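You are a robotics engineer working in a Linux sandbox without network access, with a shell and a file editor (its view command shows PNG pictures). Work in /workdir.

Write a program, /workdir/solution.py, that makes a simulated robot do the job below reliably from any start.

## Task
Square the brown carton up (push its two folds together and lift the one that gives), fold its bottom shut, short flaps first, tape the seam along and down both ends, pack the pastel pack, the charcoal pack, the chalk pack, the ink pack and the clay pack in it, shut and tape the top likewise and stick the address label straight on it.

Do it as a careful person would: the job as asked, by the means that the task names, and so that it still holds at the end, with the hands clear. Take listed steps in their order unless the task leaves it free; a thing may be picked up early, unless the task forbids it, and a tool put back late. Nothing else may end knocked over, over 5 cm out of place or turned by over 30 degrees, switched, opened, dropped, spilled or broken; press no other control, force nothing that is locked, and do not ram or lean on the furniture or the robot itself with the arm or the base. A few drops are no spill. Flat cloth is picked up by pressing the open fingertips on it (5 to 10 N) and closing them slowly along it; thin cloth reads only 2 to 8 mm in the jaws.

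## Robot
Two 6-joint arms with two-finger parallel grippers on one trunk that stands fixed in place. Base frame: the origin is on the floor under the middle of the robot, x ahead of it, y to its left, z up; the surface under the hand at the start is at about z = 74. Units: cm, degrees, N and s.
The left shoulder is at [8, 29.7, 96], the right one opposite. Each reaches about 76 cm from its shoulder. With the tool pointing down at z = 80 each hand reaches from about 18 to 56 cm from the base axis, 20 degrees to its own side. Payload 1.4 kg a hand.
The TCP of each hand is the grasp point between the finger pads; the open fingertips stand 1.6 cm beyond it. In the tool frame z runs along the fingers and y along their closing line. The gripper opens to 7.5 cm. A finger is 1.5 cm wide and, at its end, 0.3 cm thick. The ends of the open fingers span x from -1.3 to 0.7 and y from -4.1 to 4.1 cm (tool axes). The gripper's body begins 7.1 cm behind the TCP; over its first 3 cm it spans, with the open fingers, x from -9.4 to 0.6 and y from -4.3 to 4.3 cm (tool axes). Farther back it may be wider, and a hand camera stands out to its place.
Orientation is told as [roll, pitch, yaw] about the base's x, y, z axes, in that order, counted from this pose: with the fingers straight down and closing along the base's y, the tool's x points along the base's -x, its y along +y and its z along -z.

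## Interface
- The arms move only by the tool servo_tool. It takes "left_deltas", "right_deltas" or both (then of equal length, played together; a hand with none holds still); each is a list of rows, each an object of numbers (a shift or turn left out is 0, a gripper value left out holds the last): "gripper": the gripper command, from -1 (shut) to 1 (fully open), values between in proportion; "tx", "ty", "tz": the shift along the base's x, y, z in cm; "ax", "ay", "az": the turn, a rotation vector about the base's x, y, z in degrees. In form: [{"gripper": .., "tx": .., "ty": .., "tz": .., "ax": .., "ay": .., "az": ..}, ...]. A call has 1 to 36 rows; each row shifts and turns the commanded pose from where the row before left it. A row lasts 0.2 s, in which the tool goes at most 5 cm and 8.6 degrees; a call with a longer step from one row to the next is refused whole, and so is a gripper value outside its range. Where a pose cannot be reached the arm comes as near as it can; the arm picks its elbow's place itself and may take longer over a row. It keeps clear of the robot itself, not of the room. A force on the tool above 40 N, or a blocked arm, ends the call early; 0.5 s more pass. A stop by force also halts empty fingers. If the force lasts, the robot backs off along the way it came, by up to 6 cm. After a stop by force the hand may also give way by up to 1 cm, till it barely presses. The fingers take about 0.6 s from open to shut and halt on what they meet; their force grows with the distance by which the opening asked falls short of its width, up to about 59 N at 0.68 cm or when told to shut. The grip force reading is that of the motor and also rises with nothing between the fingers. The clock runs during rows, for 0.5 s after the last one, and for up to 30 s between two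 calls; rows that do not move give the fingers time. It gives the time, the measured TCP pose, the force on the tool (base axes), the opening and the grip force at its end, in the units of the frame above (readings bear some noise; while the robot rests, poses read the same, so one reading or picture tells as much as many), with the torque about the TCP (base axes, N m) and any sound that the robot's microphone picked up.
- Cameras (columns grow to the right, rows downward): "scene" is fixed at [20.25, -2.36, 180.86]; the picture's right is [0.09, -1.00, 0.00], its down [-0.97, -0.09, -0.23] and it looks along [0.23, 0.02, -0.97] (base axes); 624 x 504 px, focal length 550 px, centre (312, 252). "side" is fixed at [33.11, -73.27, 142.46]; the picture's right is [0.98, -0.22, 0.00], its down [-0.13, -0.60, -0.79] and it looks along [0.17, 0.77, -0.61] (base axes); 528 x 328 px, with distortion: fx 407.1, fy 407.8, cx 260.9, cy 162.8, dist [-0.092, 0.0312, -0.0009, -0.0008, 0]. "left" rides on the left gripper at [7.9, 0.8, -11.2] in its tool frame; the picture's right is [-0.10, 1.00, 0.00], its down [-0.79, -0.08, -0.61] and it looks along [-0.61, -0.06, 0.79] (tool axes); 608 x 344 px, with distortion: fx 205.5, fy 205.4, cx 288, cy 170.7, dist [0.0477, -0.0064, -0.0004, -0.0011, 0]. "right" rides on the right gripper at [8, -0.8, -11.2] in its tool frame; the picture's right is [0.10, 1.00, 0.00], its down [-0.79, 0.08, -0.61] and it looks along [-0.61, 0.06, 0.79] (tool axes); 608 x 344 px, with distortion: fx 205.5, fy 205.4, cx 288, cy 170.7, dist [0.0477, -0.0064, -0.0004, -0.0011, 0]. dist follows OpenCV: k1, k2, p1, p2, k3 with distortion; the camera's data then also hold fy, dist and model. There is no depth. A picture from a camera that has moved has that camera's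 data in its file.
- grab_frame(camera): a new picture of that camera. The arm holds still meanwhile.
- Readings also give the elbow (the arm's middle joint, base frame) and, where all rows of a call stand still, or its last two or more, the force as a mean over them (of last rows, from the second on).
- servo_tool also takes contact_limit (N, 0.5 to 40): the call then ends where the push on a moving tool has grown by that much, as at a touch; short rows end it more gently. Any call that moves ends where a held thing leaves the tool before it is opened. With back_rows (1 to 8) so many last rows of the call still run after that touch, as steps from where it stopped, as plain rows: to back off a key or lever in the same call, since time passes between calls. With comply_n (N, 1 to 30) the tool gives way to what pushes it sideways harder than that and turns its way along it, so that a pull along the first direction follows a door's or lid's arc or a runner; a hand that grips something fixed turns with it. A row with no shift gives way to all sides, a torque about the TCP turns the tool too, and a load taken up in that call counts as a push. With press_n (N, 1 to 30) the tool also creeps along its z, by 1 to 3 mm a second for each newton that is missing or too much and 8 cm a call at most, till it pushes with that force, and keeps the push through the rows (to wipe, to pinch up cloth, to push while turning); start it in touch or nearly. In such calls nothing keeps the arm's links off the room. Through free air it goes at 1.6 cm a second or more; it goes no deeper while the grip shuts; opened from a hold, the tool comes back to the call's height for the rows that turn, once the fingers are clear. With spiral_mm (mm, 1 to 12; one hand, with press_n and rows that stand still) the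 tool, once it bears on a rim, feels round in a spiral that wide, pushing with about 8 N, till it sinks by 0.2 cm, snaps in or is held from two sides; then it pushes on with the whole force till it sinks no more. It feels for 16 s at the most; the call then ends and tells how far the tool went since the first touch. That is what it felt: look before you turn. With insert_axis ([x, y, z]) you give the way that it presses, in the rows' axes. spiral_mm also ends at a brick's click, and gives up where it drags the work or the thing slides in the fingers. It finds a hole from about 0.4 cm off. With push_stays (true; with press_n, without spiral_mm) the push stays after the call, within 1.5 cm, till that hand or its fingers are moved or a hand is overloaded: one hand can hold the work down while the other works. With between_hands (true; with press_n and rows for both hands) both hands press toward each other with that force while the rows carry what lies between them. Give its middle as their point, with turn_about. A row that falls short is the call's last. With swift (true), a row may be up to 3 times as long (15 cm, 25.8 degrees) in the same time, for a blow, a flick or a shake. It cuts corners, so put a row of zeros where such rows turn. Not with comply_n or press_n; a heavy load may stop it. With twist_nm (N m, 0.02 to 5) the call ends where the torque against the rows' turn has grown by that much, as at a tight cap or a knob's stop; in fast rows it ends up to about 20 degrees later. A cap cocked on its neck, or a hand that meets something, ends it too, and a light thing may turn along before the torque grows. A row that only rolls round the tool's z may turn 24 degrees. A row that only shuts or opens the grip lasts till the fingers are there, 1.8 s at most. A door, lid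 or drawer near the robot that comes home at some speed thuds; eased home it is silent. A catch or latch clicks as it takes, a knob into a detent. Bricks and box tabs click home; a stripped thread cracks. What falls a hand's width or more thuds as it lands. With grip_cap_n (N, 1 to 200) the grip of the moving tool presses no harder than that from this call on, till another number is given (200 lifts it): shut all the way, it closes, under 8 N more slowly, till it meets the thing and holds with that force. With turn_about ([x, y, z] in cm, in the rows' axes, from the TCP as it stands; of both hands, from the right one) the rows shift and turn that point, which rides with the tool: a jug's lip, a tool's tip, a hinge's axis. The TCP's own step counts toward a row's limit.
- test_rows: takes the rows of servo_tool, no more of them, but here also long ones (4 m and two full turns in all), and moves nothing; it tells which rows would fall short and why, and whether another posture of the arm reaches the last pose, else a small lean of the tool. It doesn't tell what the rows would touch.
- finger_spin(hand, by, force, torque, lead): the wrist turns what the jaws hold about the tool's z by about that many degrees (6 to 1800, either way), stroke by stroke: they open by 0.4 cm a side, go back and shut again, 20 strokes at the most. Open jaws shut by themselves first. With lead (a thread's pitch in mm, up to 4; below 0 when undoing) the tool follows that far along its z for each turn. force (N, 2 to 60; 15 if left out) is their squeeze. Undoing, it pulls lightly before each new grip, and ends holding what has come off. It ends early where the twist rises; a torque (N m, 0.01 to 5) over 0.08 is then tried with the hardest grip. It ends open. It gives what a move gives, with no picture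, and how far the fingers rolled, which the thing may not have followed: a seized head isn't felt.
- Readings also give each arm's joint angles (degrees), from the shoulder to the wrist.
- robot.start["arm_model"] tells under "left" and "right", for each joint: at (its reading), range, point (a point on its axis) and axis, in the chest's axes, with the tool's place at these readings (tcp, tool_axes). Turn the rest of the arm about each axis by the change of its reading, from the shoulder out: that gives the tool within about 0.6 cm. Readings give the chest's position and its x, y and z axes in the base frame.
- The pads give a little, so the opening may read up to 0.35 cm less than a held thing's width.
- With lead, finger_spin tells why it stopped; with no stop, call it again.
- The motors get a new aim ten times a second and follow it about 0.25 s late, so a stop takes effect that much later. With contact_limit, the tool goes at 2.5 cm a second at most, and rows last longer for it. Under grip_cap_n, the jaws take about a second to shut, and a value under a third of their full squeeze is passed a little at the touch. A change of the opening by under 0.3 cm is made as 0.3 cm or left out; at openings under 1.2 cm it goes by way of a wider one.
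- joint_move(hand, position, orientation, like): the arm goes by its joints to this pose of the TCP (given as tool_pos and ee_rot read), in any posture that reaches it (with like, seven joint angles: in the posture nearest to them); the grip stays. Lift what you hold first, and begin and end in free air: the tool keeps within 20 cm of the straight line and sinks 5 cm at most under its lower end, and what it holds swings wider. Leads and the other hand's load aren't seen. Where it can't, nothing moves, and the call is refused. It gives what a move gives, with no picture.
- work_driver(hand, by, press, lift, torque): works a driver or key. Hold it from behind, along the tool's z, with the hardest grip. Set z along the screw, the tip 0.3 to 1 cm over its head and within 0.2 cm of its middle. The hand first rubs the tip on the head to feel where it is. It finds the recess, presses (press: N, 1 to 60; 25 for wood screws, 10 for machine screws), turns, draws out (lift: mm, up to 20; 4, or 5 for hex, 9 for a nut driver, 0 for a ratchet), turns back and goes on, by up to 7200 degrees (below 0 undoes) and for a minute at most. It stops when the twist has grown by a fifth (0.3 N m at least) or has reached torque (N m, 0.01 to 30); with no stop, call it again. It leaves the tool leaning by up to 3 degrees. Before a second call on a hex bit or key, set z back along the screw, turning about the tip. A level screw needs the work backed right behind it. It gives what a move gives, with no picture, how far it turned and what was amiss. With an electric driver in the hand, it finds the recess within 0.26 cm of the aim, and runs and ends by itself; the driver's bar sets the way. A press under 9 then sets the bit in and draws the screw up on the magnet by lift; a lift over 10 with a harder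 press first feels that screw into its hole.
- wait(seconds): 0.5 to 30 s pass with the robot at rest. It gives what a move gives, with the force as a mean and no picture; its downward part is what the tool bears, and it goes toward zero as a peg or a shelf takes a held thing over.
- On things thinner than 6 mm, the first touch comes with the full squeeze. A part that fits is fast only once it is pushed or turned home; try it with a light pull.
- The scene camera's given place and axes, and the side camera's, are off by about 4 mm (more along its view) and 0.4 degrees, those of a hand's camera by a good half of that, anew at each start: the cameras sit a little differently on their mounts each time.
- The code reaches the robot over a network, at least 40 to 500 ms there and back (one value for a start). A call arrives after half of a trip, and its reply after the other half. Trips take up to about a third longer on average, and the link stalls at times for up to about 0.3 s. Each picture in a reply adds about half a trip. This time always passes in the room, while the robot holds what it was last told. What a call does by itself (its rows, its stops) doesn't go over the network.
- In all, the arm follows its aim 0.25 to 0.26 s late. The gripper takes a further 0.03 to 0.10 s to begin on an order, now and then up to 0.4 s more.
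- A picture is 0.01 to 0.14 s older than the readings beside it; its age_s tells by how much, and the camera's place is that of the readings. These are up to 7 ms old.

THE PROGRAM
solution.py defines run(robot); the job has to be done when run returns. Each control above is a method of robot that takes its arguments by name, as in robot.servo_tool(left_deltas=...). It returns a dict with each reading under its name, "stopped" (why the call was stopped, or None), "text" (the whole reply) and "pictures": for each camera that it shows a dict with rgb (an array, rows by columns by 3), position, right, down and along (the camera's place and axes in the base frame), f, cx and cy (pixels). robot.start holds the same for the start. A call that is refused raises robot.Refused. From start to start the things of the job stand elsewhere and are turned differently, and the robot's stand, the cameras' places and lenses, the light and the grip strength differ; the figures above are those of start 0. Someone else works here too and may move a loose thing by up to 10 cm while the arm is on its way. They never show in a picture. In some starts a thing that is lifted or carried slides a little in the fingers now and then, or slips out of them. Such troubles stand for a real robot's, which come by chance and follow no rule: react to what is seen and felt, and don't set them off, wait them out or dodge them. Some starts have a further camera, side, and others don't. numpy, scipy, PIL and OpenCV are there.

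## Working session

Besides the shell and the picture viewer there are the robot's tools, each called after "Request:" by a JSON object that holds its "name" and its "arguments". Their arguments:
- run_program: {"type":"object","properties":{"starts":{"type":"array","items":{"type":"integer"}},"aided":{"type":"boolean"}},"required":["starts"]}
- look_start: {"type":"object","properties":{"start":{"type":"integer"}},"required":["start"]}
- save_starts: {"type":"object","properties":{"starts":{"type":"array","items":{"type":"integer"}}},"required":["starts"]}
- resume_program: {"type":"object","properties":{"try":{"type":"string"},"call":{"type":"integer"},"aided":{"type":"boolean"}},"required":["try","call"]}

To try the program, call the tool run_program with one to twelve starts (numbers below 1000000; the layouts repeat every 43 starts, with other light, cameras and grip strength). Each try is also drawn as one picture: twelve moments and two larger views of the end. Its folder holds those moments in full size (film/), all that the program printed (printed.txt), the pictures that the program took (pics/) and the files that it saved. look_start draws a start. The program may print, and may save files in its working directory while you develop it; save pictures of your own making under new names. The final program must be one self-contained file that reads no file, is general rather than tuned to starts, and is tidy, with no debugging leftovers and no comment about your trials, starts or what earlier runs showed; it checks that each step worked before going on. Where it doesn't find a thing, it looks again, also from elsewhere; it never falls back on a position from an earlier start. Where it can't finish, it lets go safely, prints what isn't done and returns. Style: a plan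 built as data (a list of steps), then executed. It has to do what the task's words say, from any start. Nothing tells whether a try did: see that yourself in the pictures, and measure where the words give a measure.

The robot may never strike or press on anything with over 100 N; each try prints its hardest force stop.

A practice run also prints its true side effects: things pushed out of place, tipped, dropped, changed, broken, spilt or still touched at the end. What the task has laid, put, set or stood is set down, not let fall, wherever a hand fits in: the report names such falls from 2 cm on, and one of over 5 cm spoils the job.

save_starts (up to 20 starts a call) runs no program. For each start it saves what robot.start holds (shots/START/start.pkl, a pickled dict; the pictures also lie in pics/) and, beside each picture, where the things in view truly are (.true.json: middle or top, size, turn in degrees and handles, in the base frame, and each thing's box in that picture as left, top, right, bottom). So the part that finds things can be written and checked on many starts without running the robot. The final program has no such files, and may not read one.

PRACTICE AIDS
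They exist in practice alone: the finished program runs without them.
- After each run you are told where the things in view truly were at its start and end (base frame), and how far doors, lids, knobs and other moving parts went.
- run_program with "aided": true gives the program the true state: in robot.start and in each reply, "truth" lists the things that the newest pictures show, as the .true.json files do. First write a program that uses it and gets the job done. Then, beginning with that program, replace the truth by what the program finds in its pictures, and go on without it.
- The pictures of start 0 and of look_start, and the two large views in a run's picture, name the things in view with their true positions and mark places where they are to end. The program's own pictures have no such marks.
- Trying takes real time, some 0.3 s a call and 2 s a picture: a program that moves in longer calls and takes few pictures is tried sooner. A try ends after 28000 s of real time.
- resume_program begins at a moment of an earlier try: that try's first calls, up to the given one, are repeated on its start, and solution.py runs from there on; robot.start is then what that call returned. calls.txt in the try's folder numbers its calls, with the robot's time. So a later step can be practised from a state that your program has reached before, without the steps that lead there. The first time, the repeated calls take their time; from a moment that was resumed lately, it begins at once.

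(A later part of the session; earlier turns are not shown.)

Request:
{"name": "run_program", "arguments": {"starts": [86,94,97,100,48,49,50,51,52,53], "aided": true}}

```text
start 86: the program ran to its end; ended at 1526 s after 789 calls; force stops 0; side effects: none; picture: runs/146_start86/film.png
truly, at the start (base frame, cm): brown carton middle [40.0, 3.1, 74.2], turned -71.0 degrees; pastel pack middle [39.6, 21.7, 75.2], turned 4.0 degrees; brown carton inside top [35.7, 1.7, 81.8], turned -71.0 degrees; charcoal pack middle [43.1, 32.8, 75.1], turned -98.0 degrees; chalk pack middle [54.8, 28.4, 75.4], turned 76.0 degrees; ink pack middle [65.8, 21.6, 76.0], turned -104.0 degrees; clay pack middle [65.0, 12.6, 75.2], turned 78.0 degrees; address label middle [71.5, -22.8, 81.5], turned -119.0 degrees; brown carton front bottom flap middle [31.5, 0.2, 74.2], turned to 0.0 degrees (shut 90.0, open 0.0); brown carton left bottom flap middle [30.8, 3.7, 74.8], turned to 0.0 degrees (shut 90.0, open 0.0); brown carton back bottom flap middle [36.4, -14.0, 75.1], turned to 0.0 degrees (shut 90.0, open 0.0); brown carton left wall middle [38.8, 6.4, 74.8], turned to 2.0 degrees (shut 90.0, open 0.0); brown carton right bottom flap middle [37.9, -17.1, 74.4], turned to -0.0 degrees (shut 90.0, open 0.0); brown carton back wall middle [44.8, -11.1, 75.1], turned to 178.0 degrees (shut 90.0, open 0.0); brown carton left top flap middle [46.9, 9.2, 74.8], turned to 0.0 degrees (shut 90.0, open 0.0); brown carton right wall middle [45.9, -14.4, 74.4], turned to 2.0 degrees (shut 90.0, open 0.0)
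truly, at the end (base frame, cm): brown carton middle [33.5, 2.2, 79.2], turned 76.0 degrees; pastel pack middle [44.3, 0.2, 75.9], turned -11.0 degrees; brown carton inside top [40.9, 0.3, 74.8], turned 76.0 degrees; charcoal pack middle [38.6, 1.6, 75.8], turned 167.0 degrees; chalk pack middle [37.8, 1.5, 78.4], turned 76.0 degrees; ink pack middle [44.9, -0.5, 79.1], turned 167.0 degrees; clay pack middle [37.2, 1.7, 80.9], turned 76.0 degrees; address label middle [38.5, 1.3, 84.5], turned -14.0 degrees; brown carton front top flap middle [37.2, 1.3, 84.3], turned to 90.4 degrees (shut 90.0, open 0.0); brown carton right top flap middle [43.0, 7.8, 83.3], turned to 99.9 degrees (shut 90.0, open 0.0); brown carton left top flap middle [39.1, -6.5, 83.8], turned to 92.3 degrees (shut 90.0, open 0.0); brown carton front bottom flap middle [37.2, 1.3, 74.2], turned to 90.0 degrees (shut 90.0, open 0.0); brown carton right wall middle [43.7, 11.5, 79.2], turned to 87.4 degrees (shut 90.0, open 0.0); brown carton back top flap middle [44.9, 0.0, 84.3], turned to 90.4 degrees (shut 90.0, open 0.0); brown carton left wall middle [38.3, -10.2, 79.2], turned to 87.4 degrees (shut 90.0, open 0.0); brown carton right bottom flap middle [43.0, 7.8, 74.5], turned to 89.7 degrees (shut 90.0, open 0.0)
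truly, parts that move: brown carton front bottom flap turns from 90 (shut) to 0 (open) degrees: 0 at the start, -14.7 to 90.5 on the way, 90 at the end; brown carton left bottom flap turns from 90 (shut) to 0 (open) degrees: 0 at the start, 0 to 168.2 on the way, 89.7 at the end; brown carton back bottom flap turns from 90 (shut) to 0 (open) degrees: 0 at the start, -0.7 to 90.6 on the way, 90 at the end; brown carton left wall turns from 90 (shut) to 0 (open) degrees: 2 at the start, 2 to 135 on the way, 87.4 at the end; brown carton right bottom flap turns from 90 (shut) to 0 (open) degrees: -0 at the start, -1.7 to 166.8 on the way, 89.7 at the end; brown carton back wall turns from 90 (shut) to 0 (open) degrees: 178 at the start, 45 to 178 on the way, 92.6 at the end; brown carton left top flap turns from 90 (shut) to 0 (open) degrees: 0 at the start, -1.5 to 156.3 on the way, 92.3 at the end; brown carton right wall turns from 90 (shut) to 0 (open) degrees: 2 at the start, 2 to 96.2 on the way, 87.4 at the end

start 94: the program ran to its end; ended at 1415 s after 843 calls; force stops 0; side effects: none; picture: runs/146_start94/film.png
truly, at the start (base frame, cm): brown carton middle [33.0, 4.7, 74.2], turned -102.0 degrees; pastel pack middle [28.2, 24.6, 75.2], turned 89.0 degrees; brown carton inside top [28.6, 5.7, 81.8], turned -102.0 degrees; charcoal pack middle [24.1, 35.3, 75.1], turned 13.0 degrees; chalk pack middle [41.5, 24.2, 75.4], turned 131.0 degrees; ink pack middle [42.1, 35.1, 76.0], turned 126.0 degrees; clay pack middle [54.6, 28.8, 75.2], turned 15.0 degrees; address label middle [64.5, -21.6, 81.5], turned -66.0 degrees; brown carton back bottom flap middle [21.2, -8.1, 75.1], turned to 0.0 degrees (shut 90.0, open 0.0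); brown carton back wall middle [29.9, -9.9, 75.1], turned to 178.0 degrees (shut 90.0, open 0.0); brown carton front bottom flap middle [24.3, 6.6, 74.2], turned to 0.0 degrees (shut 90.0, open 0.0); brown carton left bottom flap middle [25.4, 9.9, 74.8], turned to 0.0 degrees (shut 90.0, open 0.0); brown carton left wall middle [33.7, 8.2, 74.8], turned to 2.0 degrees (shut 90.0, open 0.0); brown carton back top flap middle [38.6, -11.8, 75.1], turned to 0.0 degrees (shut 90.0, open 0.0); brown carton front top flap middle [41.7, 2.9, 74.2], turned to 0.0 degrees (shut 90.0, open 0.0); brown carton left top flap middle [42.0, 6.4, 74.8], turned to 0.0 degrees (shut 90.0, open 0.0)
truly, at the end (base frame, cm): brown carton middle [32.2, 0.7, 79.2], turned 77.0 degrees; pastel pack middle [43.0, -1.4, 75.9], turned -12.0 degrees; brown carton inside top [39.7, -1.1, 74.8], turned 77.0 degrees; charcoal pack middle [37.0, -1.3, 75.8], turned -10.0 degrees; chalk pack middle [36.5, -0.2, 78.3], turned 77.0 degrees; ink pack middle [43.6, -1.7, 79.1], turned -14.0 degrees; clay pack middle [36.0, -0.2, 80.9], turned -103.0 degrees; address label middle [37.5, -0.7, 84.5], turned -13.0 degrees; brown carton front top flap middle [35.9, -0.2, 84.3], turned to 90.5 degrees (shut 90.0, open 0.0); brown carton right top flap middle [41.6, 6.4, 83.3], turned to 98.8 degrees (shut 90.0, open 0.0); brown carton left top flap middle [37.9, -7.9, 83.3], turned to 99.9 degrees (shut 90.0, open 0.0); brown carton front bottom flap middle [35.9, -0.2, 74.2], turned to 90.0 degrees (shut 90.0, open 0.0); brown carton right wall middle [42.3, 10.1, 79.2], turned to 87.4 degrees (shut 90.0, open 0.0); brown carton back top flap middle [43.6, -1.3, 84.3], turned to 90.4 degrees (shut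 90.0, open 0.0); yellow t-shirt middle [43.1, -52.8, 77.2], its own corners (two of the hem, then the upper outer ends) [[43.9, -64.4, 74.2], [46.4, -50.5, 74.1], [38.4, -51.8, 74.1], [45.9, -56.8, 76.3]], the middle of its top edge [42.1, -60.8, 77.8], 20% lying open; brown carton left wall middle [37.2, -11.6, 79.2], turned to 87.4 degrees (shut 90.0, open 0.0)
truly, parts that move: brown carton back bottom flap turns from 90 (shut) to 0 (open) degrees: 0 at the start, -2.1 to 90.5 on the way, 90 at the end; brown carton back wall turns from 90 (shut) to 0 (open) degrees: 178 at the start, 45 to 178 on the way, 92.6 at the end; brown carton front bottom flap turns from 90 (shut) to 0 (open) degrees: 0 at the start, -14.5 to 90.5 on the way, 90 at the end; brown carton left bottom flap turns from 90 (shut) to 0 (open) degrees: 0 at the start, 0 to 167.2 on the way, 89.7 at the end; brown carton left wall turns from 90 (shut) to 0 (open) degrees: 2 at the start, 2 to 135 on the way, 87.4 at the end; brown carton back top flap turns from 90 (shut) to 0 (open) degrees: 0 at the start, -1.7 to 90.6 on the way, 90.4 at the end; brown carton front top flap turns from 90 (shut) to 0 (open) degrees: 0 at the start, -0.4 to 90.6 on the way, 90.5 at the end; brown carton left top flap turns from 90 (shut) to 0 (open) degrees: 0 at the start, -1.5 to 169.9 on the way, 99.9 at the end

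start 97: the program ran to its end; ended at 1913 s after 1148 calls; force stops 0; side effects: none; picture: runs/146_start97/film.png
truly, at the start (base frame, cm): brown carton middle [38.4, 6.7, 74.2], turned -86.0 degrees; pastel pack middle [31.5, 28.0, 75.2], turned -15.0 degrees; brown carton inside top [33.9, 6.3, 81.8], turned -86.0 degrees; charcoal pack middle [62.4, 36.3, 75.1], turned -53.0 degrees; chalk pack middle [42.4, 31.6, 75.4], turned -114.0 degrees; ink pack middle [37.9, 42.0, 76.0], turned 98.0 degrees; clay pack middle [58.3, 21.2, 75.2], turned -64.0 degrees; address label middle [73.9, -13.1, 81.5], turned -82.0 degrees; brown carton front bottom flap middle [29.5, 6.0, 74.2], turned to 0.0 degrees (shut 90.0, open 0.0); brown carton back bottom flap middle [30.7, -9.0, 75.1], turned to 0.0 degrees (shut 90.0, open 0.0); brown carton left bottom flap middle [29.6, 9.5, 74.8], turned to 0.0 degrees (shut 90.0, open 0.0); brown carton right bottom flap middle [31.3, -12.4, 74.4], turned to -0.0 degrees (shut 90.0, open 0.0); brown carton back wall middle [39.5, -8.3, 75.1], turned to 178.0 degrees (shut 90.0, open 0.0); brown carton left wall middle [38.1, 10.2, 74.8], turned to 2.0 degrees (shut 90.0, open 0.0); brown carton right wall middle [39.8, -11.8, 74.4], turned to 2.0 degrees (shut 90.0, open 0.0); brown carton front top flap middle [47.2, 7.4, 74.2], turned to 0.0 degrees (shut 90.0, open 0.0)
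truly, at the end (base frame, cm): brown carton middle [33.1, 1.8, 79.2], turned 80.0 degrees; pastel pack middle [43.4, 0.0, 75.9], turned 171.0 degrees; brown carton inside top [40.6, 0.5, 74.8], turned 80.0 degrees; charcoal pack middle [37.9, 1.2, 75.8], turned 161.0 degrees; chalk pack middle [37.3, 1.2, 78.4], turned -100.0 degrees; ink pack middle [44.6, -0.3, 79.1], turned -10.0 degrees; clay pack middle [37.2, 1.0, 81.0], turned -100.0 degrees; address label middle [38.1, 0.2, 84.5], turned -12.0 degrees; brown carton front top flap middle [36.8, 1.1, 84.3], turned to 90.4 degrees (shut 90.0, open 0.0); brown carton right top flap middle [41.8, 7.6, 83.4], turned to 97.7 degrees (shut 90.0, open 0.0); brown carton left top flap middle [39.4, -7.0, 83.6], turned to 94.1 degrees (shut 90.0, open 0.0); brown carton front bottom flap middle [36.8, 1.1, 74.2], turned to 90.0 degrees (shut 90.0, open 0.0); brown carton right wall middle [42.6, 11.3, 79.2], turned to 90.9 degrees (shut 90.0, open 0.0); brown carton back top flap middle [44.4, -0.5, 84.3], turned to 90.4 degrees (shut 90.0, open 0.0); brown carton right bottom flap middle [41.8, 7.6, 74.5], turned to 89.7 degrees (shut 90.0, open 0.0); brown carton left wall middle [38.6, -10.7, 79.2], turned to 90.9 degrees (shut 90.0, open 0.0)
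truly, parts that move: brown carton front bottom flap turns from 90 (shut) to 0 (open) degrees: 0 at the start, -14.1 to 90.6 on the way, 90 at the end; brown carton back bottom flap turns from 90 (shut) to 0 (open) degrees: 0 at the start, -0.8 to 90.7 on the way, 90 at the end; brown carton left bottom flap turns from 90 (shut) to 0 (open) degrees: 0 at the start, 0 to 167 on the way, 89.7 at the end; brown carton right bottom flap turns from 90 (shut) to 0 (open) degrees: -0 at the start, -0.9 to 160.4 on the way, 89.7 at the end; brown carton back wall turns from 90 (shut) to 0 (open) degrees: 178 at the start, 45 to 178 on the way, 89.1 at the end; brown carton left wall turns from 90 (shut) to 0 (open) degrees: 2 at the start, 2 to 135 on the way, 90.9 at the end; brown carton right wall turns from 90 (shut) to 0 (open) degrees: 2 at the start, 2 to 103.3 on the way, 90.9 at the end; brown carton front top flap turns from 90 (shut) to 0 (open) degrees: 0 at the start, -1.6 to 90.8 on the way, 90.4 at the end

start 100: the program ran to its end; ended at 215 s after 102 calls; force stops 0; side effects: none; picture: runs/146_start100/film.png
truly, at the start (base frame, cm): brown carton middle [40.5, 5.5, 74.2], turned -90.0 degrees; pastel pack middle [41.9, 34.0, 75.2], turned 176.0 degrees; brown carton inside top [36.0, 5.5, 81.8], turned -90.0 degrees; charcoal pack middle [29.4, 36.5, 75.1], turned -10.0 degrees; chalk pack middle [49.9, 24.0, 75.4], turned 163.0 degrees; ink pack middle [63.9, 35.6, 76.0], turned 16.0 degrees; clay pack middle [57.9, 13.8, 75.2], turned -103.0 degrees; address label middle [64.5, -21.0, 81.5], turned -90.0 degrees; brown carton back bottom flap middle [31.6, -9.5, 75.1], turned to 0.0 degrees (shut 90.0, open 0.0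); brown carton front bottom flap middle [31.6, 5.5, 74.2], turned to 0.0 degrees (shut 90.0, open 0.0); brown carton back wall middle [40.5, -9.5, 75.1], turned to 178.0 degrees (shut 90.0, open 0.0); brown carton left bottom flap middle [32.0, 9.0, 74.8], turned to 0.0 degrees (shut 90.0, open 0.0); brown carton left wall middle [40.5, 9.0, 74.8], turned to 2.0 degrees (shut 90.0, open 0.0); brown carton left top flap middle [49.0, 9.0, 74.8], turned to 0.0 degrees (shut 90.0, open 0.0); brown carton back top flap middle [49.4, -9.5, 75.1], turned to 0.0 degrees (shut 90.0, open 0.0); brown carton front top flap middle [49.4, 5.5, 74.2], turned to 0.0 degrees (shut 90.0, open 0.0)
truly, at the end (base frame, cm): brown carton middle [47.0, 1.4, 86.6], turned 104.0 degrees; pastel pack middle [41.9, 34.0, 75.2], turned 176.0 degrees; brown carton inside top [39.6, -0.4, 91.1], turned 104.0 degrees; charcoal pack middle [29.4, 36.5, 75.1], turned -10.0 degrees; chalk pack middle [49.9, 24.0, 75.4], turned 163.0 degrees; ink pack middle [63.9, 35.6, 76.0], turned 16.0 degrees; clay pack middle [57.9, 13.9, 75.2], turned -104.0 degrees; address label middle [64.5, -21.0, 81.5], turned -90.0 degrees; brown carton front bottom flap middle [47.1, 1.4, 95.5], turned to -0.7 degrees (shut 90.0, open 0.0); brown carton right bottom flap middle [36.9, 10.2, 95.1], turned to 0.9 degrees (shut 90.0, open 0.0); brown carton back bottom flap middle [32.2, -2.5, 95.5], turned to 0.4 degrees (shut 90.0, open 0.0); brown carton right wall middle [36.9, 10.3, 86.6], turned to 90.8 degrees (shut 90.0, open 0.0); brown carton left bottom flap middle [42.3, -11.5, 95.1], turned to -0.7 degrees (shut 90.0, open 0.0); brown carton back wall middle [32.2, -2.5, 86.6], turned to 89.2 degrees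 (shut 90.0, open 0.0); brown carton left wall middle [42.3, -11.4, 86.6], turned to 90.8 degrees (shut 90.0, open 0.0); brown carton front top flap middle [46.9, 1.4, 77.8], turned to 1.3 degrees (shut 90.0, open 0.0)
truly, parts that move: brown carton back bottom flap turns from 90 (shut) to 0 (open) degrees: 0 at the start, -0.4 to 0.4 on the way, 0.4 at the end; brown carton front bottom flap turns from 90 (shut) to 0 (open) degrees: 0 at the start, -14.1 to 3.1 on the way, -0.7 at the end; brown carton back wall turns from 90 (shut) to 0 (open) degrees: 178 at the start, 45 to 178 on the way, 89.2 at the end; brown carton left bottom flap turns from 90 (shut) to 0 (open) degrees: 0 at the start, -2.6 to 0 on the way, -0.7 at the end; brown carton left wall turns from 90 (shut) to 0 (open) degrees: 2 at the start, 2 to 135 on the way, 90.8 at the end; brown carton left top flap turns from 90 (shut) to 0 (open) degrees: 0 at the start, -3.1 to 0 on the way, -0.7 at the end; brown carton back top flap turns from 90 (shut) to 0 (open) degrees: 0 at the start, 0 to 0.2 on the way, 0.2 at the end; brown carton front top flap turns from 90 (shut) to 0 (open) degrees: 0 at the start, 0 to 1.3 on the way, 1.3 at the end

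start 48: the program ran to its end; ended at 102 s after 55 calls; force stops 0; side effects: none; picture: runs/146_start48/film.png
truly, at the start (base frame, cm): brown carton middle [35.5, 5.5, 74.2], turned -90.0 degrees; pastel pack middle [22.7, 23.6, 75.2], turned -171.0 degrees; brown carton inside top [31.0, 5.5, 81.8], turned -90.0 degrees; charcoal pack middle [30.0, 22.8, 75.1], turned 177.0 degrees; chalk pack middle [53.2, 28.9, 75.4], turned 108.0 degrees; ink pack middle [53.1, 7.2, 76.0], turned 50.0 degrees; clay pack middle [53.0, 19.8, 75.2], turned 100.0 degrees; address label middle [59.5, -21.0, 81.5], turned -90.0 degrees; brown carton left bottom flap middle [27.0, 9.0, 74.8], turned to 0.0 degrees (shut 90.0, open 0.0); brown carton left wall middle [35.5, 9.0, 74.8], turned to 2.0 degrees (shut 90.0, open 0.0); red tape gun middle [37.4, -29.6, 76.9], turned 2.0 degrees; yellow t-shirt middle [43.1, -52.9, 77.2], its own corners (two of the hem, then the upper outer ends) [[43.9, -64.4, 74.2], [46.4, -50.5, 74.1], [38.4, -51.8, 74.1], [45.9, -56.8, 76.3]], the middle of its top edge [42.0, -60.9, 77.8], 20% lying open; brown carton front bottom flap middle [26.6, 5.5, 74.2], turned to 0.0 degrees (shut 90.0, open 0.0); brown carton left top flap middle [44.0, 9.0, 74.8], turned to 0.0 degrees (shut 90.0, open 0.0); brown carton front top flap middle [44.4, 5.5, 74.2], turned to 0.0 degrees (shut 90.0, open 0.0); brown carton right bottom flap middle [27.0, -13.0, 74.4], turned to -0.0 degrees (shut 90.0, open 0.0)
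truly, at the end (base frame, cm): brown carton middle [35.5, 5.5, 74.2], turned -90.0 degrees; pastel pack middle [22.7, 23.6, 75.2], turned -171.0 degrees; brown carton inside top [31.0, 5.5, 81.8], turned -90.0 degrees; charcoal pack middle [30.0, 22.8, 75.1], turned 177.0 degrees; chalk pack middle [53.2, 28.9, 75.4], turned 108.0 degrees; ink pack middle [53.1, 7.2, 76.0], turned 50.0 degrees; clay pack middle [53.0, 19.8, 75.2], turned 100.0 degrees; address label middle [59.5, -21.0, 81.5], turned -90.0 degrees; red tape gun middle [31.7, -37.4, 76.9], turned 42.0 degrees; yellow t-shirt middle [43.1, -52.9, 77.2], its own corners (two of the hem, then the upper outer ends) [[43.9, -64.4, 74.2], [46.4, -50.5, 74.1], [38.4, -51.8, 74.1], [45.9, -56.8, 76.3]], the middle of its top edge [42.0, -60.9, 77.7], 20% lying open; brown carton left bottom flap middle [27.0, 9.0, 74.8], turned to 0.0 degrees (shut 90.0, open 0.0); brown carton front bottom flap middle [26.6, 5.5, 74.2], turned to 0.0 degrees (shut 90.0, open 0.0); brown carton right wall middle [35.5, -13.0, 74.4], turned to 2.0 degrees (shut 90.0, open 0.0); brown carton back bottom flap middle [26.6, -9.5, 75.1], turned to 0.0 degrees (shut 90.0, open 0.0); brown carton right top flap middle [44.0, -13.0, 74.4], turned to -0.0 degrees (shut 90.0, open 0.0); brown carton left wall middle [35.5, 9.0, 74.8], turned to 2.0 degrees (shut 90.0, open 0.0)
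truly, parts that move: brown carton left bottom flap turns from 90 (shut) to 0 (open) degrees: 0 at the start, 0 to 0 on the way, 0 at the end; brown carton left wall turns from 90 (shut) to 0 (open) degrees: 2 at the start, 2 to 2 on the way, 2 at the end; brown carton front bottom flap turns from 90 (shut) to 0 (open) degrees: 0 at the start, 0 to 0 on the way, 0 at the end; brown carton left top flap turns from 90 (shut) to 0 (open) degrees: 0 at the start, 0 to 0 on the way, 0 at the end; brown carton front top flap turns from 90 (shut) to 0 (open) degrees: 0 at the start, 0 to 0 on the way, 0 at the end; brown carton right bottom flap turns from 90 (shut) to 0 (open) degrees: -0 at the start, -0 to -0 on the way, -0 at the end; brown carton back bottom flap turns from 90 (shut) to 0 (open) degrees: 0 at the start, 0 to 0 on the way, 0 at the end; brown carton right wall turns from 90 (shut) to 0 (open) degrees: 2 at the start, 2 to 2 on the way, 2 at the end

start 49: the program ran to its end; ended at 68 s after 33 calls; force stops 0; side effects: parcel gun is still touched; picture: runs/146_start49/film.png
truly, at the start (base frame, cm): brown carton middle [41.6, 5.3, 74.2], turned -80.0 degrees; pastel pack middle [29.8, 34.6, 75.2], turned -113.0 degrees; brown carton inside top [37.2, 4.5, 81.8], turned -80.0 degrees; charcoal pack middle [45.8, 36.0, 75.1], turned -137.0 degrees; chalk pack middle [44.2, 25.3, 75.4], turned -110.0 degrees; ink pack middle [55.3, 30.8, 76.0], turned 15.0 degrees; clay pack middle [58.5, 20.0, 75.2], turned 50.0 degrees; address label middle [63.5, -19.7, 81.5], turned -94.0 degrees; brown carton back bottom flap middle [35.6, -11.1, 75.1], turned to 0.0 degrees (shut 90.0, open 0.0); brown carton front bottom flap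 middle [32.8, 3.7, 74.2], turned to 0.0 degrees (shut 90.0, open 0.0); brown carton left bottom flap middle [32.6, 7.2, 74.8], turned to 0.0 degrees (shut 90.0, open 0.0); brown carton back wall middle [44.3, -9.5, 75.1], turned to 178.0 degrees (shut 90.0, open 0.0); brown carton left wall middle [40.9, 8.7, 74.8], turned to 2.0 degrees (shut 90.0, open 0.0); brown carton back top flap middle [53.0, -7.8, 75.1], turned to 0.0 degrees (shut 90.0, open 0.0); brown carton left top flap middle [49.3, 10.3, 74.8], turned to 0.0 degrees (shut 90.0, open 0.0); brown carton front top flap middle [50.3, 6.9, 74.2], turned to 0.0 degrees (shut 90.0, open 0.0)
truly, at the end (base frame, cm): brown carton middle [41.6, 5.3, 74.2], turned -80.0 degrees; pastel pack middle [29.8, 34.6, 75.2], turned -113.0 degrees; brown carton inside top [37.2, 4.5, 81.8], turned -80.0 degrees; charcoal pack middle [45.8, 36.0, 75.1], turned -137.0 degrees; chalk pack middle [44.2, 25.3, 75.4], turned -110.0 degrees; ink pack middle [55.3, 30.8, 76.0], turned 15.0 degrees; clay pack middle [58.5, 20.0, 75.2], turned 50.0 degrees; address label middle [63.5, -19.7, 81.5], turned -94.0 degrees; red tape gun middle [39.7, -31.3, 82.9], turned 3.0 degrees; brown carton right bottom flap middle [36.6, -14.5, 74.4], turned to -0.0 degrees (shut 90.0, open 0.0); brown carton back bottom flap middle [35.6, -11.1, 75.1], turned to 0.0 degrees (shut 90.0, open 0.0); brown carton right wall middle [44.9, -12.9, 74.4], turned to 2.0 degrees (shut 90.0, open 0.0); yellow t-shirt middle [48.1, -52.8, 77.2], its own corners (two of the hem, then the upper outer ends) [[48.9, -64.4, 74.2], [51.4, -50.5, 74.1], [43.4, -51.8, 74.1], [50.9, -56.8, 76.3]], the middle of its top edge [47.1, -60.8, 77.8], 20% lying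 open; brown carton back wall middle [44.3, -9.5, 75.1], turned to 178.0 degrees (shut 90.0, open 0.0); brown carton left bottom flap middle [32.6, 7.2, 74.8], turned to 0.0 degrees (shut 90.0, open 0.0); brown carton front bottom flap middle [32.8, 3.7, 74.2], turned to 0.0 degrees (shut 90.0, open 0.0)
truly, parts that move: brown carton back bottom flap turns from 90 (shut) to 0 (open) degrees: 0 at the start, 0 to 0 on the way, 0 at the end; brown carton front bottom flap turns from 90 (shut) to 0 (open) degrees: 0 at the start, 0 to 0 on the way, 0 at the end; brown carton left bottom flap turns from 90 (shut) to 0 (open) degrees: 0 at the start, 0 to 0 on the way, 0 at the end; brown carton back wall turns from 90 (shut) to 0 (open) degrees: 178 at the start, 178 to 178 on the way, 178 at the end; brown carton left wall turns from 90 (shut) to 0 (open) degrees: 2 at the start, 2 to 2 on the way, 2 at the end; brown carton back top flap turns from 90 (shut) to 0 (open) degrees: 0 at the start, 0 to 0 on the way, 0 at the end; brown carton left top flap turns from 90 (shut) to 0 (open) degrees: 0 at the start, 0 to 0 on the way, 0 at the end; brown carton front top flap turns from 90 (shut) to 0 (open) degrees: 0 at the start, 0 to 0 on the way, 0 at the end

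start 50: the program ran to its end; ended at 60 s after 29 calls; force stops 0; side effects: parcel gun is still touched; picture: runs/146_start50/film.png
truly, at the start (base frame, cm): brown carton middle [39.1, 5.5, 74.2], turned -94.0 degrees; pastel pack middle [32.9, 24.0, 75.2], turned 72.0 degrees; brown carton inside top [34.6, 5.8, 81.8], turned -94.0 degrees; charcoal pack middle [49.1, 24.5, 75.1], turned -175.0 degrees; chalk pack middle [62.3, 28.7, 75.4], turned -6.0 degrees; ink pack middle [41.4, 35.9, 76.0], turned -29.0 degrees; clay pack middle [61.5, 14.8, 75.2], turned -25.0 degrees; address label middle [63.0, -21.6, 81.5], turned -92.0 degrees; brown carton back bottom flap middle [29.1, -8.8, 75.1], turned to 0.0 degrees (shut 90.0, open 0.0); brown carton right bottom flap middle [29.2, -12.3, 74.4], turned to -0.0 degrees (shut 90.0, open 0.0); brown carton left bottom flap middle [30.9, 9.6, 74.8], turned to 0.0 degrees (shut 90.0, open 0.0); brown carton back wall middle [38.0, -9.5, 75.1], turned to 178.0 degrees (shut 90.0, open 0.0); brown carton front bottom flap middle [30.2, 6.1, 74.2], turned to 0.0 degrees (shut 90.0, open 0.0); brown carton left wall middle [39.4, 9.0, 74.8], turned to 2.0 degrees (shut 90.0, open 0.0); brown carton right wall middle [37.7, -13.0, 74.4], turned to 2.0 degrees (shut 90.0, open 0.0); brown carton left top flap middle [47.8, 8.3, 74.8], turned to 0.0 degrees (shut 90.0, open 0.0)
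truly, at the end (base frame, cm): brown carton middle [39.1, 5.5, 74.2], turned -94.0 degrees; pastel pack middle [32.9, 24.0, 75.2], turned 72.0 degrees; brown carton inside top [34.6, 5.8, 81.8], turned -94.0 degrees; charcoal pack middle [49.1, 24.5, 75.1], turned -175.0 degrees; chalk pack middle [62.3, 28.7, 75.4], turned -6.0 degrees; ink pack middle [41.4, 35.9, 76.0], turned -29.0 degrees; clay pack middle [61.5, 14.8, 75.2], turned -25.0 degrees; address label middle [63.0, -21.6, 81.5], turned -92.0 degrees; red tape gun middle [41.4, -27.2, 82.7], turned 1.0 degrees; brown carton right wall middle [37.7, -13.0, 74.4], turned to 2.0 degrees (shut 90.0, open 0.0); brown carton right bottom flap middle [29.2, -12.3, 74.4], turned to -0.0 degrees (shut 90.0, open 0.0); brown carton back wall middle [38.0, -9.5, 75.1], turned to 178.0 degrees (shut 90.0, open 0.0); brown carton back bottom flap middle [29.1, -8.8, 75.1], turned to 0.0 degrees (shut 90.0, open 0.0); brown carton back top flap middle [46.8, -10.1, 75.1], turned to 0.0 degrees (shut 90.0, open 0.0); yellow t-shirt middle [48.1, -52.8, 77.2], its own corners (two of the hem, then the upper outer ends) [[48.9, -64.4, 74.2], [51.4, -50.5, 74.1], [43.4, -51.8, 74.1], [50.9, -56.8, 76.3]], the middle of its top edge [47.1, -60.8, 77.8], 20% lying open; brown carton left bottom flap middle [30.9, 9.6, 74.8], turned to 0.0 degrees (shut 90.0, open 0.0)
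truly, parts that move: brown carton back bottom flap turns from 90 (shut) to 0 (open) degrees: 0 at the start, 0 to 0 on the way, 0 at the end; brown carton right bottom flap turns from 90 (shut) to 0 (open) degrees: -0 at the start, -0 to -0 on the way, -0 at the end; brown carton left bottom flap turns from 90 (shut) to 0 (open) degrees: 0 at the start, 0 to 0 on the way, 0 at the end; brown carton back wall turns from 90 (shut) to 0 (open) degrees: 178 at the start, 178 to 178 on the way, 178 at the end; brown carton front bottom flap turns from 90 (shut) to 0 (open) degrees: 0 at the start, 0 to 0 on the way, 0 at the end; brown carton left wall turns from 90 (shut) to 0 (open) degrees: 2 at the start, 2 to 2 on the way, 2 at the end; brown carton right wall turns from 90 (shut) to 0 (open) degrees: 2 at the start, 2 to 2 on the way, 2 at the end; brown carton left top flap turns from 90 (shut) to 0 (open) degrees: 0 at the start, 0 to 0 on the way, 0 at the end

start 51: the program ran to its end; ended at 134 s after 71 calls; force stops 0; side effects: none; picture: runs/146_start51/film.png
truly, at the start (base frame, cm): brown carton middle [33.0, 4.7, 74.2], turned -102.0 degrees; pastel pack middle [28.2, 24.6, 75.2], turned 88.0 degrees; brown carton inside top [28.6, 5.7, 81.8], turned -102.0 degrees; charcoal pack middle [24.1, 35.2, 75.1], turned 13.0 degrees; chalk pack middle [41.5, 24.2, 75.4], turned 131.0 degrees; ink pack middle [42.1, 35.1, 76.0], turned 126.0 degrees; clay pack middle [54.6, 28.8, 75.2], turned 15.0 degrees; address label middle [64.5, -21.6, 81.5], turned -66.0 degrees; brown carton front bottom flap middle [24.3, 6.6, 74.2], turned to 0.0 degrees (shut 90.0, open 0.0); brown carton left bottom flap middle [25.4, 9.9,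 74.8], turned to 0.0 degrees (shut 90.0, open 0.0); brown carton left wall middle [33.7, 8.2, 74.8], turned to 2.0 degrees (shut 90.0, open 0.0); brown carton back bottom flap middle [21.2, -8.1, 75.1], turned to 0.0 degrees (shut 90.0, open 0.0); brown carton back wall middle [29.9, -9.9, 75.1], turned to 178.0 degrees (shut 90.0, open 0.0); brown carton front top flap middle [41.7, 2.9, 74.2], turned to 0.0 degrees (shut 90.0, open 0.0); brown carton left top flap middle [42.0, 6.4, 74.8], turned to 0.0 degrees (shut 90.0, open 0.0); brown carton back top flap middle [38.6, -11.8, 75.1], turned to 0.0 degrees (shut 90.0, open 0.0)
truly, at the end (base frame, cm): brown carton middle [33.0, 4.7, 74.6], turned -102.0 degrees; pastel pack middle [28.2, 24.6, 75.2], turned 88.0 degrees; brown carton inside top [28.6, 5.4, 82.2], turned -102.0 degrees; charcoal pack middle [24.1, 35.2, 75.1], turned 13.0 degrees; chalk pack middle [41.5, 24.2, 75.4], turned 131.0 degrees; ink pack middle [42.1, 35.1, 76.0], turned 126.0 degrees; clay pack middle [54.6, 28.8, 75.2], turned 15.0 degrees; address label middle [64.5, -21.6, 81.5], turned -66.0 degrees; brown carton left bottom flap middle [25.5, 10.0, 75.3], turned to 0.0 degrees (shut 90.0, open 0.0); brown carton front bottom flap middle [24.4, 6.6, 74.6], turned to -0.0 degrees (shut 90.0, open 0.0); brown carton back bottom flap middle [21.2, -8.0, 74.9], turned to 0.0 degrees (shut 90.0, open 0.0); brown carton left wall middle [33.8, 8.2, 75.3], turned to 2.0 degrees (shut 90.0, open 0.0); brown carton back wall middle [29.9, -9.9, 74.9], turned to 178.0 degrees (shut 90.0, open 0.0); yellow t-shirt middle [43.1, -52.9, 77.2], its own corners (two of the hem, then the upper outer ends) [[43.9, -64.4, 74.2], [46.4, -50.5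, 74.1], [38.4, -51.8, 74.1], [45.9, -56.8, 76.3]], the middle of its top edge [42.0, -60.9, 77.8], 20% lying open; brown carton left top flap middle [42.1, 6.3, 75.3], turned to 0.0 degrees (shut 90.0, open 0.0); brown carton front top flap middle [41.7, 2.9, 74.6], turned to 0.0 degrees (shut 90.0, open 0.0)
truly, parts that move: brown carton front bottom flap turns from 90 (shut) to 0 (open) degrees: 0 at the start, 0 to 0 on the way, -0 at the end; brown carton left bottom flap turns from 90 (shut) to 0 (open) degrees: 0 at the start, 0 to 0 on the way, 0 at the end; brown carton left wall turns from 90 (shut) to 0 (open) degrees: 2 at the start, 2 to 2 on the way, 2 at the end; brown carton back bottom flap turns from 90 (shut) to 0 (open) degrees: 0 at the start, 0 to 0 on the way, 0 at the end; brown carton back wall turns from 90 (shut) to 0 (open) degrees: 178 at the start, 178 to 178 on the way, 178 at the end; brown carton front top flap turns from 90 (shut) to 0 (open) degrees: 0 at the start, 0 to 0 on the way, 0 at the end; brown carton left top flap turns from 90 (shut) to 0 (open) degrees: 0 at the start, 0 to 0 on the way, 0 at the end; brown carton back top flap turns from 90 (shut) to 0 (open) degrees: 0 at the start, 0 to 0.5 on the way, 0.4 at the end

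start 52: the program ran to its end; ended at 57 s after 31 calls; force stops 0; side effects: parcel gun is still touched; picture: runs/146_start52/film.png
truly, at the start (base frame, cm): brown carton middle [33.3, 9.1, 74.2], turned -77.0 degrees; pastel pack middle [32.4, 29.2, 75.2], turned -70.0 degrees; brown carton inside top [29.0, 8.0, 81.8], turned -77.0 degrees; charcoal pack middle [29.6, 38.7, 75.1], turned 110.0 degrees; chalk pack middle [44.5, 30.6, 75.4], turned -113.0 degrees; ink pack middle [66.1, 26.0, 76.0], turned 81.0 degrees; clay pack middle [62.5, 10.8, 75.2], turned 157.0 degrees; address label middle [73.6, -19.0, 81.5], turned -115.0 degrees; brown carton back bottom flap middle [28.1, -7.6, 75.1], turned to 0.0 degrees (shut 90.0, open 0.0); brown carton front bottom flap middle [24.7, 7.0, 74.2], turned to 0.0 degrees (shut 90.0, open 0.0); brown carton back wall middle [36.8, -5.5, 75.1], turned to 178.0 degrees (shut 90.0, open 0.0); brown carton left bottom flap middle [24.2, 10.5, 74.8], turned to 0.0 degrees (shut 90.0, open 0.0); brown carton right wall middle [37.6, -9.0, 74.4], turned to 2.0 degrees (shut 90.0, open 0.0); brown carton left wall middle [32.5, 12.5, 74.8], turned to 2.0 degrees (shut 90.0, open 0.0); brown carton left top flap middle [40.8, 14.4, 74.8], turned to 0.0 degrees (shut 90.0, open 0.0); brown carton back top flap middle [45.4, -3.5, 75.1], turned to 0.0 degrees (shut 90.0, open 0.0)
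truly, at the end (base frame, cm): brown carton middle [33.3, 9.1, 74.2], turned -77.0 degrees; pastel pack middle [32.4, 29.2, 75.2], turned -70.0 degrees; brown carton inside top [29.0, 8.0, 81.8], turned -77.0 degrees; charcoal pack middle [29.6, 38.7, 75.1], turned 110.0 degrees; chalk pack middle [44.5, 30.6, 75.4], turned -113.0 degrees; ink pack middle [66.1, 26.0, 76.0], turned 81.0 degrees; clay pack middle [62.5, 10.8, 75.2], turned 157.0 degrees; address label middle [73.6, -19.0, 81.5], turned -115.0 degrees; red tape gun middle [46.6, -31.5, 82.1], turned -14.0 degrees; brown carton right wall middle [37.6, -9.0, 74.4], turned to 2.0 degrees (shut 90.0, open 0.0); brown carton right bottom flap middle [29.3, -10.9, 74.4], turned to -0.0 degrees (shut 90.0, open 0.0); yellow t-shirt middle [48.1, -52.9, 77.2], its own corners (two of the hem, then the upper outer ends) [[48.9, -64.4, 74.2], [51.4, -50.5, 74.1], [43.4, -51.8, 74.1], [50.9, -56.8, 76.3]], the middle of its top edge [47.0, -60.9, 77.8], 20% lying open; brown carton right top flap middle [45.8, -7.0, 74.4], turned to -0.0 degrees (shut 90.0, open 0.0); brown carton back wall middle [36.8, -5.5, 75.1], turned to 178.0 degrees (shut 90.0, open 0.0); brown carton back bottom flap middle [28.1, -7.6, 75.1], turned to 0.0 degrees (shut 90.0, open 0.0); brown carton left bottom flap middle [24.2, 10.5, 74.8], turned to 0.0 degrees (shut 90.0, open 0.0)
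truly, parts that move: brown carton back bottom flap turns from 90 (shut) to 0 (open) degrees: 0 at the start, 0 to 0 on the way, 0 at the end; brown carton front bottom flap turns from 90 (shut) to 0 (open) degrees: 0 at the start, 0 to 0 on the way, 0 at the end; brown carton back wall turns from 90 (shut) to 0 (open) degrees: 178 at the start, 178 to 178 on the way, 178 at the end; brown carton left bottom flap turns from 90 (shut) to 0 (open) degrees: 0 at the start, 0 to 0 on the way, 0 at the end; brown carton right wall turns from 90 (shut) to 0 (open) degrees: 2 at the start, 2 to 2 on the way, 2 at the end; brown carton left wall turns from 90 (shut) to 0 (open) degrees: 2 at the start, 2 to 2 on the way, 2 at the end; brown carton left top flap turns from 90 (shut) to 0 (open) degrees: 0 at the start, 0 to 0 on the way, 0 at the end; brown carton back top flap turns from 90 (shut) to 0 (open) degrees: 0 at the start, 0 to 0 on the way, 0 at the end

start 53: the program ran to its end; ended at 55 s after 30 calls; force stops 0; side effects: parcel gun is still touched; picture: runs/146_start53/film.png
truly, at the start (base frame, cm): brown carton middle [50.5, 10.5, 74.2], turned -90.0 degrees; pastel pack middle [45.5, 27.9, 75.2], turned -41.0 degrees; brown carton inside top [46.0, 10.5, 81.8], turned -90.0 degrees; charcoal pack middle [39.3, 36.5, 75.1], turned 92.0 degrees; chalk pack middle [70.9, 8.3, 75.4], turned -44.0 degrees; ink pack middle [67.8, 23.8, 76.0], turned 157.0 degrees; clay pack middle [72.0, 36.3, 75.2], turned 91.0 degrees; address label middle [74.5, -16.0, 81.5], turned -90.0 degrees; brown carton back bottom flap middle [41.6, -4.5, 75.1], turned to 0.0 degrees (shut 90.0, open 0.0); brown carton left bottom flap middle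 [42.0, 14.0, 74.8], turned to 0.0 degrees (shut 90.0, open 0.0); brown carton front bottom flap middle [41.6, 10.5, 74.2], turned to 0.0 degrees (shut 90.0, open 0.0); brown carton left wall middle [50.5, 14.0, 74.8], turned to 2.0 degrees (shut 90.0, open 0.0); brown carton back wall middle [50.5, -4.5, 75.1], turned to 178.0 degrees (shut 90.0, open 0.0); brown carton left top flap middle [59.0, 14.0, 74.8], turned to 0.0 degrees (shut 90.0, open 0.0); brown carton front top flap middle [59.4, 10.5, 74.2], turned to 0.0 degrees (shut 90.0, open 0.0); brown carton back top flap middle [59.4, -4.5, 75.1], turned to 0.0 degrees (shut 90.0, open 0.0)
truly, at the end (base frame, cm): brown carton middle [50.5, 10.5, 74.2], turned -90.0 degrees; pastel pack middle [45.5, 27.9, 75.2], turned -41.0 degrees; brown carton inside top [46.0, 10.5, 81.8], turned -90.0 degrees; charcoal pack middle [39.3, 36.5, 75.1], turned 92.0 degrees; chalk pack middle [70.9, 8.3, 75.4], turned -44.0 degrees; ink pack middle [67.8, 23.8, 76.0], turned 157.0 degrees; clay pack middle [72.0, 36.3, 75.2], turned 91.0 degrees; address label middle [74.5, -16.0, 81.5], turned -90.0 degrees; red tape gun middle [51.7, -24.4, 82.0], turned 3.0 degrees; brown carton right bottom flap middle [42.0, -8.0, 74.4], turned to -0.0 degrees (shut 90.0, open 0.0); brown carton right wall middle [50.5, -8.0, 74.4], turned to 2.0 degrees (shut 90.0, open 0.0); brown carton back bottom flap middle [41.6, -4.5, 75.1], turned to 0.0 degrees (shut 90.0, open 0.0); brown carton back wall middle [50.5, -4.5, 75.1], turned to 178.0 degrees (shut 90.0, open 0.0); yellow t-shirt middle [58.1, -47.9, 77.2], its own corners (two of the hem, then the upper outer ends) [[58.9, -59.4, 74.2], [61.4, -45.5, 74.1], [53.4, -46.8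, 74.1], [60.9, -51.8, 76.3]], the middle of its top edge [57.0, -55.9, 77.8], 20% lying open; brown carton back top flap middle [59.4, -4.5, 75.1], turned to 0.0 degrees (shut 90.0, open 0.0); label feeder middle [77.1, -16.0, 77.7], turned -90.0 degrees
truly, parts that move: brown carton back bottom flap turns from 90 (shut) to 0 (open) degrees: 0 at the start, 0 to 0 on the way, 0 at the end; brown carton left bottom flap turns from 90 (shut) to 0 (open) degrees: 0 at the start, 0 to 0 on the way, 0 at the end; brown carton front bottom flap turns from 90 (shut) to 0 (open) degrees: 0 at the start, 0 to 0 on the way, 0 at the end; brown carton left wall turns from 90 (shut) to 0 (open) degrees: 2 at the start, 2 to 2 on the way, 2 at the end; brown carton back wall turns from 90 (shut) to 0 (open) degrees: 178 at the start, 178 to 178 on the way, 178 at the end; brown carton left top flap turns from 90 (shut) to 0 (open) degrees: 0 at the start, 0 to 0 on the way, 0 at the end; brown carton front top flap turns from 90 (shut) to 0 (open) degrees: 0 at the start, 0 to 0 on the way, 0 at the end; brown carton back top flap turns from 90 (shut) to 0 (open) degrees: 0 at the start, 0 to 0 on the way, 0 at the end
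```

```bash
cd /workdir; for d in runs/146_start{48,49,50,51,52,53}; do echo "--- $d"; sed -n '/===== drop 0/,$p' $d/log.txt | sed -E 's/ +/ /g; s/\[ /[/g' | awk '/=====/{skip=1} skip&&/lifted/{skip=0;next} !skip' | grep -v -E "SOUND|route|rejoin|gun None|lifted" | cut -c1-130; done; for s in 86 94 97 100; do grep -E "^=====|TROUBLE|Could|STRAY|!!|UNDONE|Error" runs/146_start$s/log.txt | awk -v s=$s '/^=====/{h=$2;next}{print s, "s" h,$0}' | cut -c1-170; done
```

```text
--- runs/146_start48
 !! [34] ['right hand out of reach, approached as far as the arm can: row 4 (row 4: joint 6 at its end (1 is at the shoulder); sho
 !! [35] ['right hand out of reach, approached as far as the arm can: row 1 (row 1: joint 6 at its end (1 is at the shoulder); sho
[39 t74] seek gun [48.3 -30.2 203.6] err [0.1 0.1 0.6]
[41 t81] seek gun [48.5 -29.9 -156.2] err [0.3 0.4 0.8]
[47 t88] gun taken 2.2 [3.5 0. -0.8] [0. 0. -1.] [1. -0. 0.] [-0.3 -0. -0.6] 
[52 t99] gun down [26. -44. 39.] [-0.5 -0.3 0.1] 
RESULT 0 1 None {'name': 'red tape gun', 'centre': [31.7, -37.4, 76.9], 'size': [30.7, 12.5, 5.8], 'yaw': 42.0, 'tilt': 0, 'foot_t
--- runs/146_start49
Traceback (most recent call last):
 File "/workdir/dev/dv.py", line 63, in logged
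 try: yield
 ^^^^^
 File "/workdir/dev/drop.py", line 14, in run
 g.travel('right',gun_grip(best,PLAIN)); g.line('right',g.aim['right'],width=7.5,hold=3,may_stop=True); g.hold('right',None); g.li
 ~~~~~~~~^^^^^^^^^^^^^^^^^^^^^^^^^^^^^^
 File "/workdir/parts/p1_motion.py", line 352, in travel
 raise Failed(f"the {hand} arm cannot reach {goal[0].round()}")
dv.Failed: the right arm cannot reach [49. -21. 89.]
--- runs/146_start50
Traceback (most recent call last):
 File "/workdir/dev/dv.py", line 63, in logged
 try: yield
 ^^^^^
 File "/workdir/dev/drop.py", line 14, in run
 g.travel('right',gun_grip(best,PLAIN)); g.line('right',g.aim['right'],width=7.5,hold=3,may_stop=True); g.hold('right',None); g.li
 ~~~~~~~~^^^^^^^^^^^^^^^^^^^^^^^^^^^^^^
 File "/workdir/parts/p1_motion.py", line 352, in travel
 raise Failed(f"the {hand} arm cannot reach {goal[0].round()}")
dv.Failed: the right arm cannot reach [50. -22. 89.]
--- runs/146_start51
[45 t83] seek gun [36.3 -28.5 45.1 9.6 20.1 -81.6] 
[52 t99] gun taken 4.5 [3.5 0.8 -0. ] [0.3 1. -0. ] [-1. 0.3 -0. ] [-0.2 -0. -0.4] 
TROUBLE [52] Failed rest_gun:179 > take_gun:116
Could not rest: the fingers missed the gun's handle
[59 t109] seek gun [37.3 -27.6 44.6 11.3 29.4 -83. ] 
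[64 t122] gun taken 4.6 [3.5 0.8 -0. ] [0.5 0.9 -0. ] [-0.9 0.5 -0. ] [0. -0. -0.] 
TROUBLE [64] Failed rest_gun:179 > take_gun:116
Could not rest: the fingers missed the gun's handle
RESULT 0 2 the fingers missed the gun's handle {'name': 'red tape gun', 'centre': [42.2, -21.5, 82.0], 'size': [30.7, 12.5, 5.8], 
--- runs/146_start52
Traceback (most recent call last):
 File "/workdir/dev/dv.py", line 63, in logged
 try: yield
 ^^^^^
 File "/workdir/dev/drop.py", line 14, in run
 g.travel('right',gun_grip(best,PLAIN)); g.line('right',g.aim['right'],width=7.5,hold=3,may_stop=True); g.hold('right',None); g.li
 ~~~~~~~~^^^^^^^^^^^^^^^^^^^^^^^^^^^^^^
 File "/workdir/parts/p1_motion.py", line 352, in travel
 raise Failed(f"the {hand} arm cannot reach {goal[0].round()}")
dv.Failed: the right arm cannot reach [50. -22. 89.]
--- runs/146_start53
Traceback (most recent call last):
 File "/workdir/dev/dv.py", line 63, in logged
 try: yield
 ^^^^^
 File "/workdir/dev/drop.py", line 14, in run
 g.travel('right',gun_grip(best,PLAIN)); g.line('right',g.aim['right'],width=7.5,hold=3,may_stop=True); g.hold('right',None); g.li
 ~~~~~~~~^^^^^^^^^^^^^^^^^^^^^^^^^^^^^^
 File "/workdir/parts/p1_motion.py", line 352, in travel
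 raise Failed(f"the {hand} arm cannot reach {goal[0].round()}")
dv.Failed: the right arm cannot reach [49. -21. 89.]
86 s31 UNDONE []
94 s25 TROUBLE [629] Failed tape:376 > tape_up_first_end:324
94 s25 Could not tape the top: the tape does not run
94 s31 UNDONE []
97 s25 TROUBLE [620] Failed tape:376 > tape_up_first_end:324
97 s25 Could not tape the top: the tape does not run
97 s27 TROUBLE [771] Failed check_tape:415
97 s27 Could not check the top's tape: the tape does not cover the seam
97 s27 TROUBLE [915] Failed check_tape:415
97 s27 Could not check the top's tape: the tape does not cover the seam
97 s25 TROUBLE [955] Failed tape:368 > fetch_gun:192 > rest_gun:179 > take_gun:116
97 s25 Could not tape the top: the fingers missed the gun's handle
97 s31 UNDONE []
```

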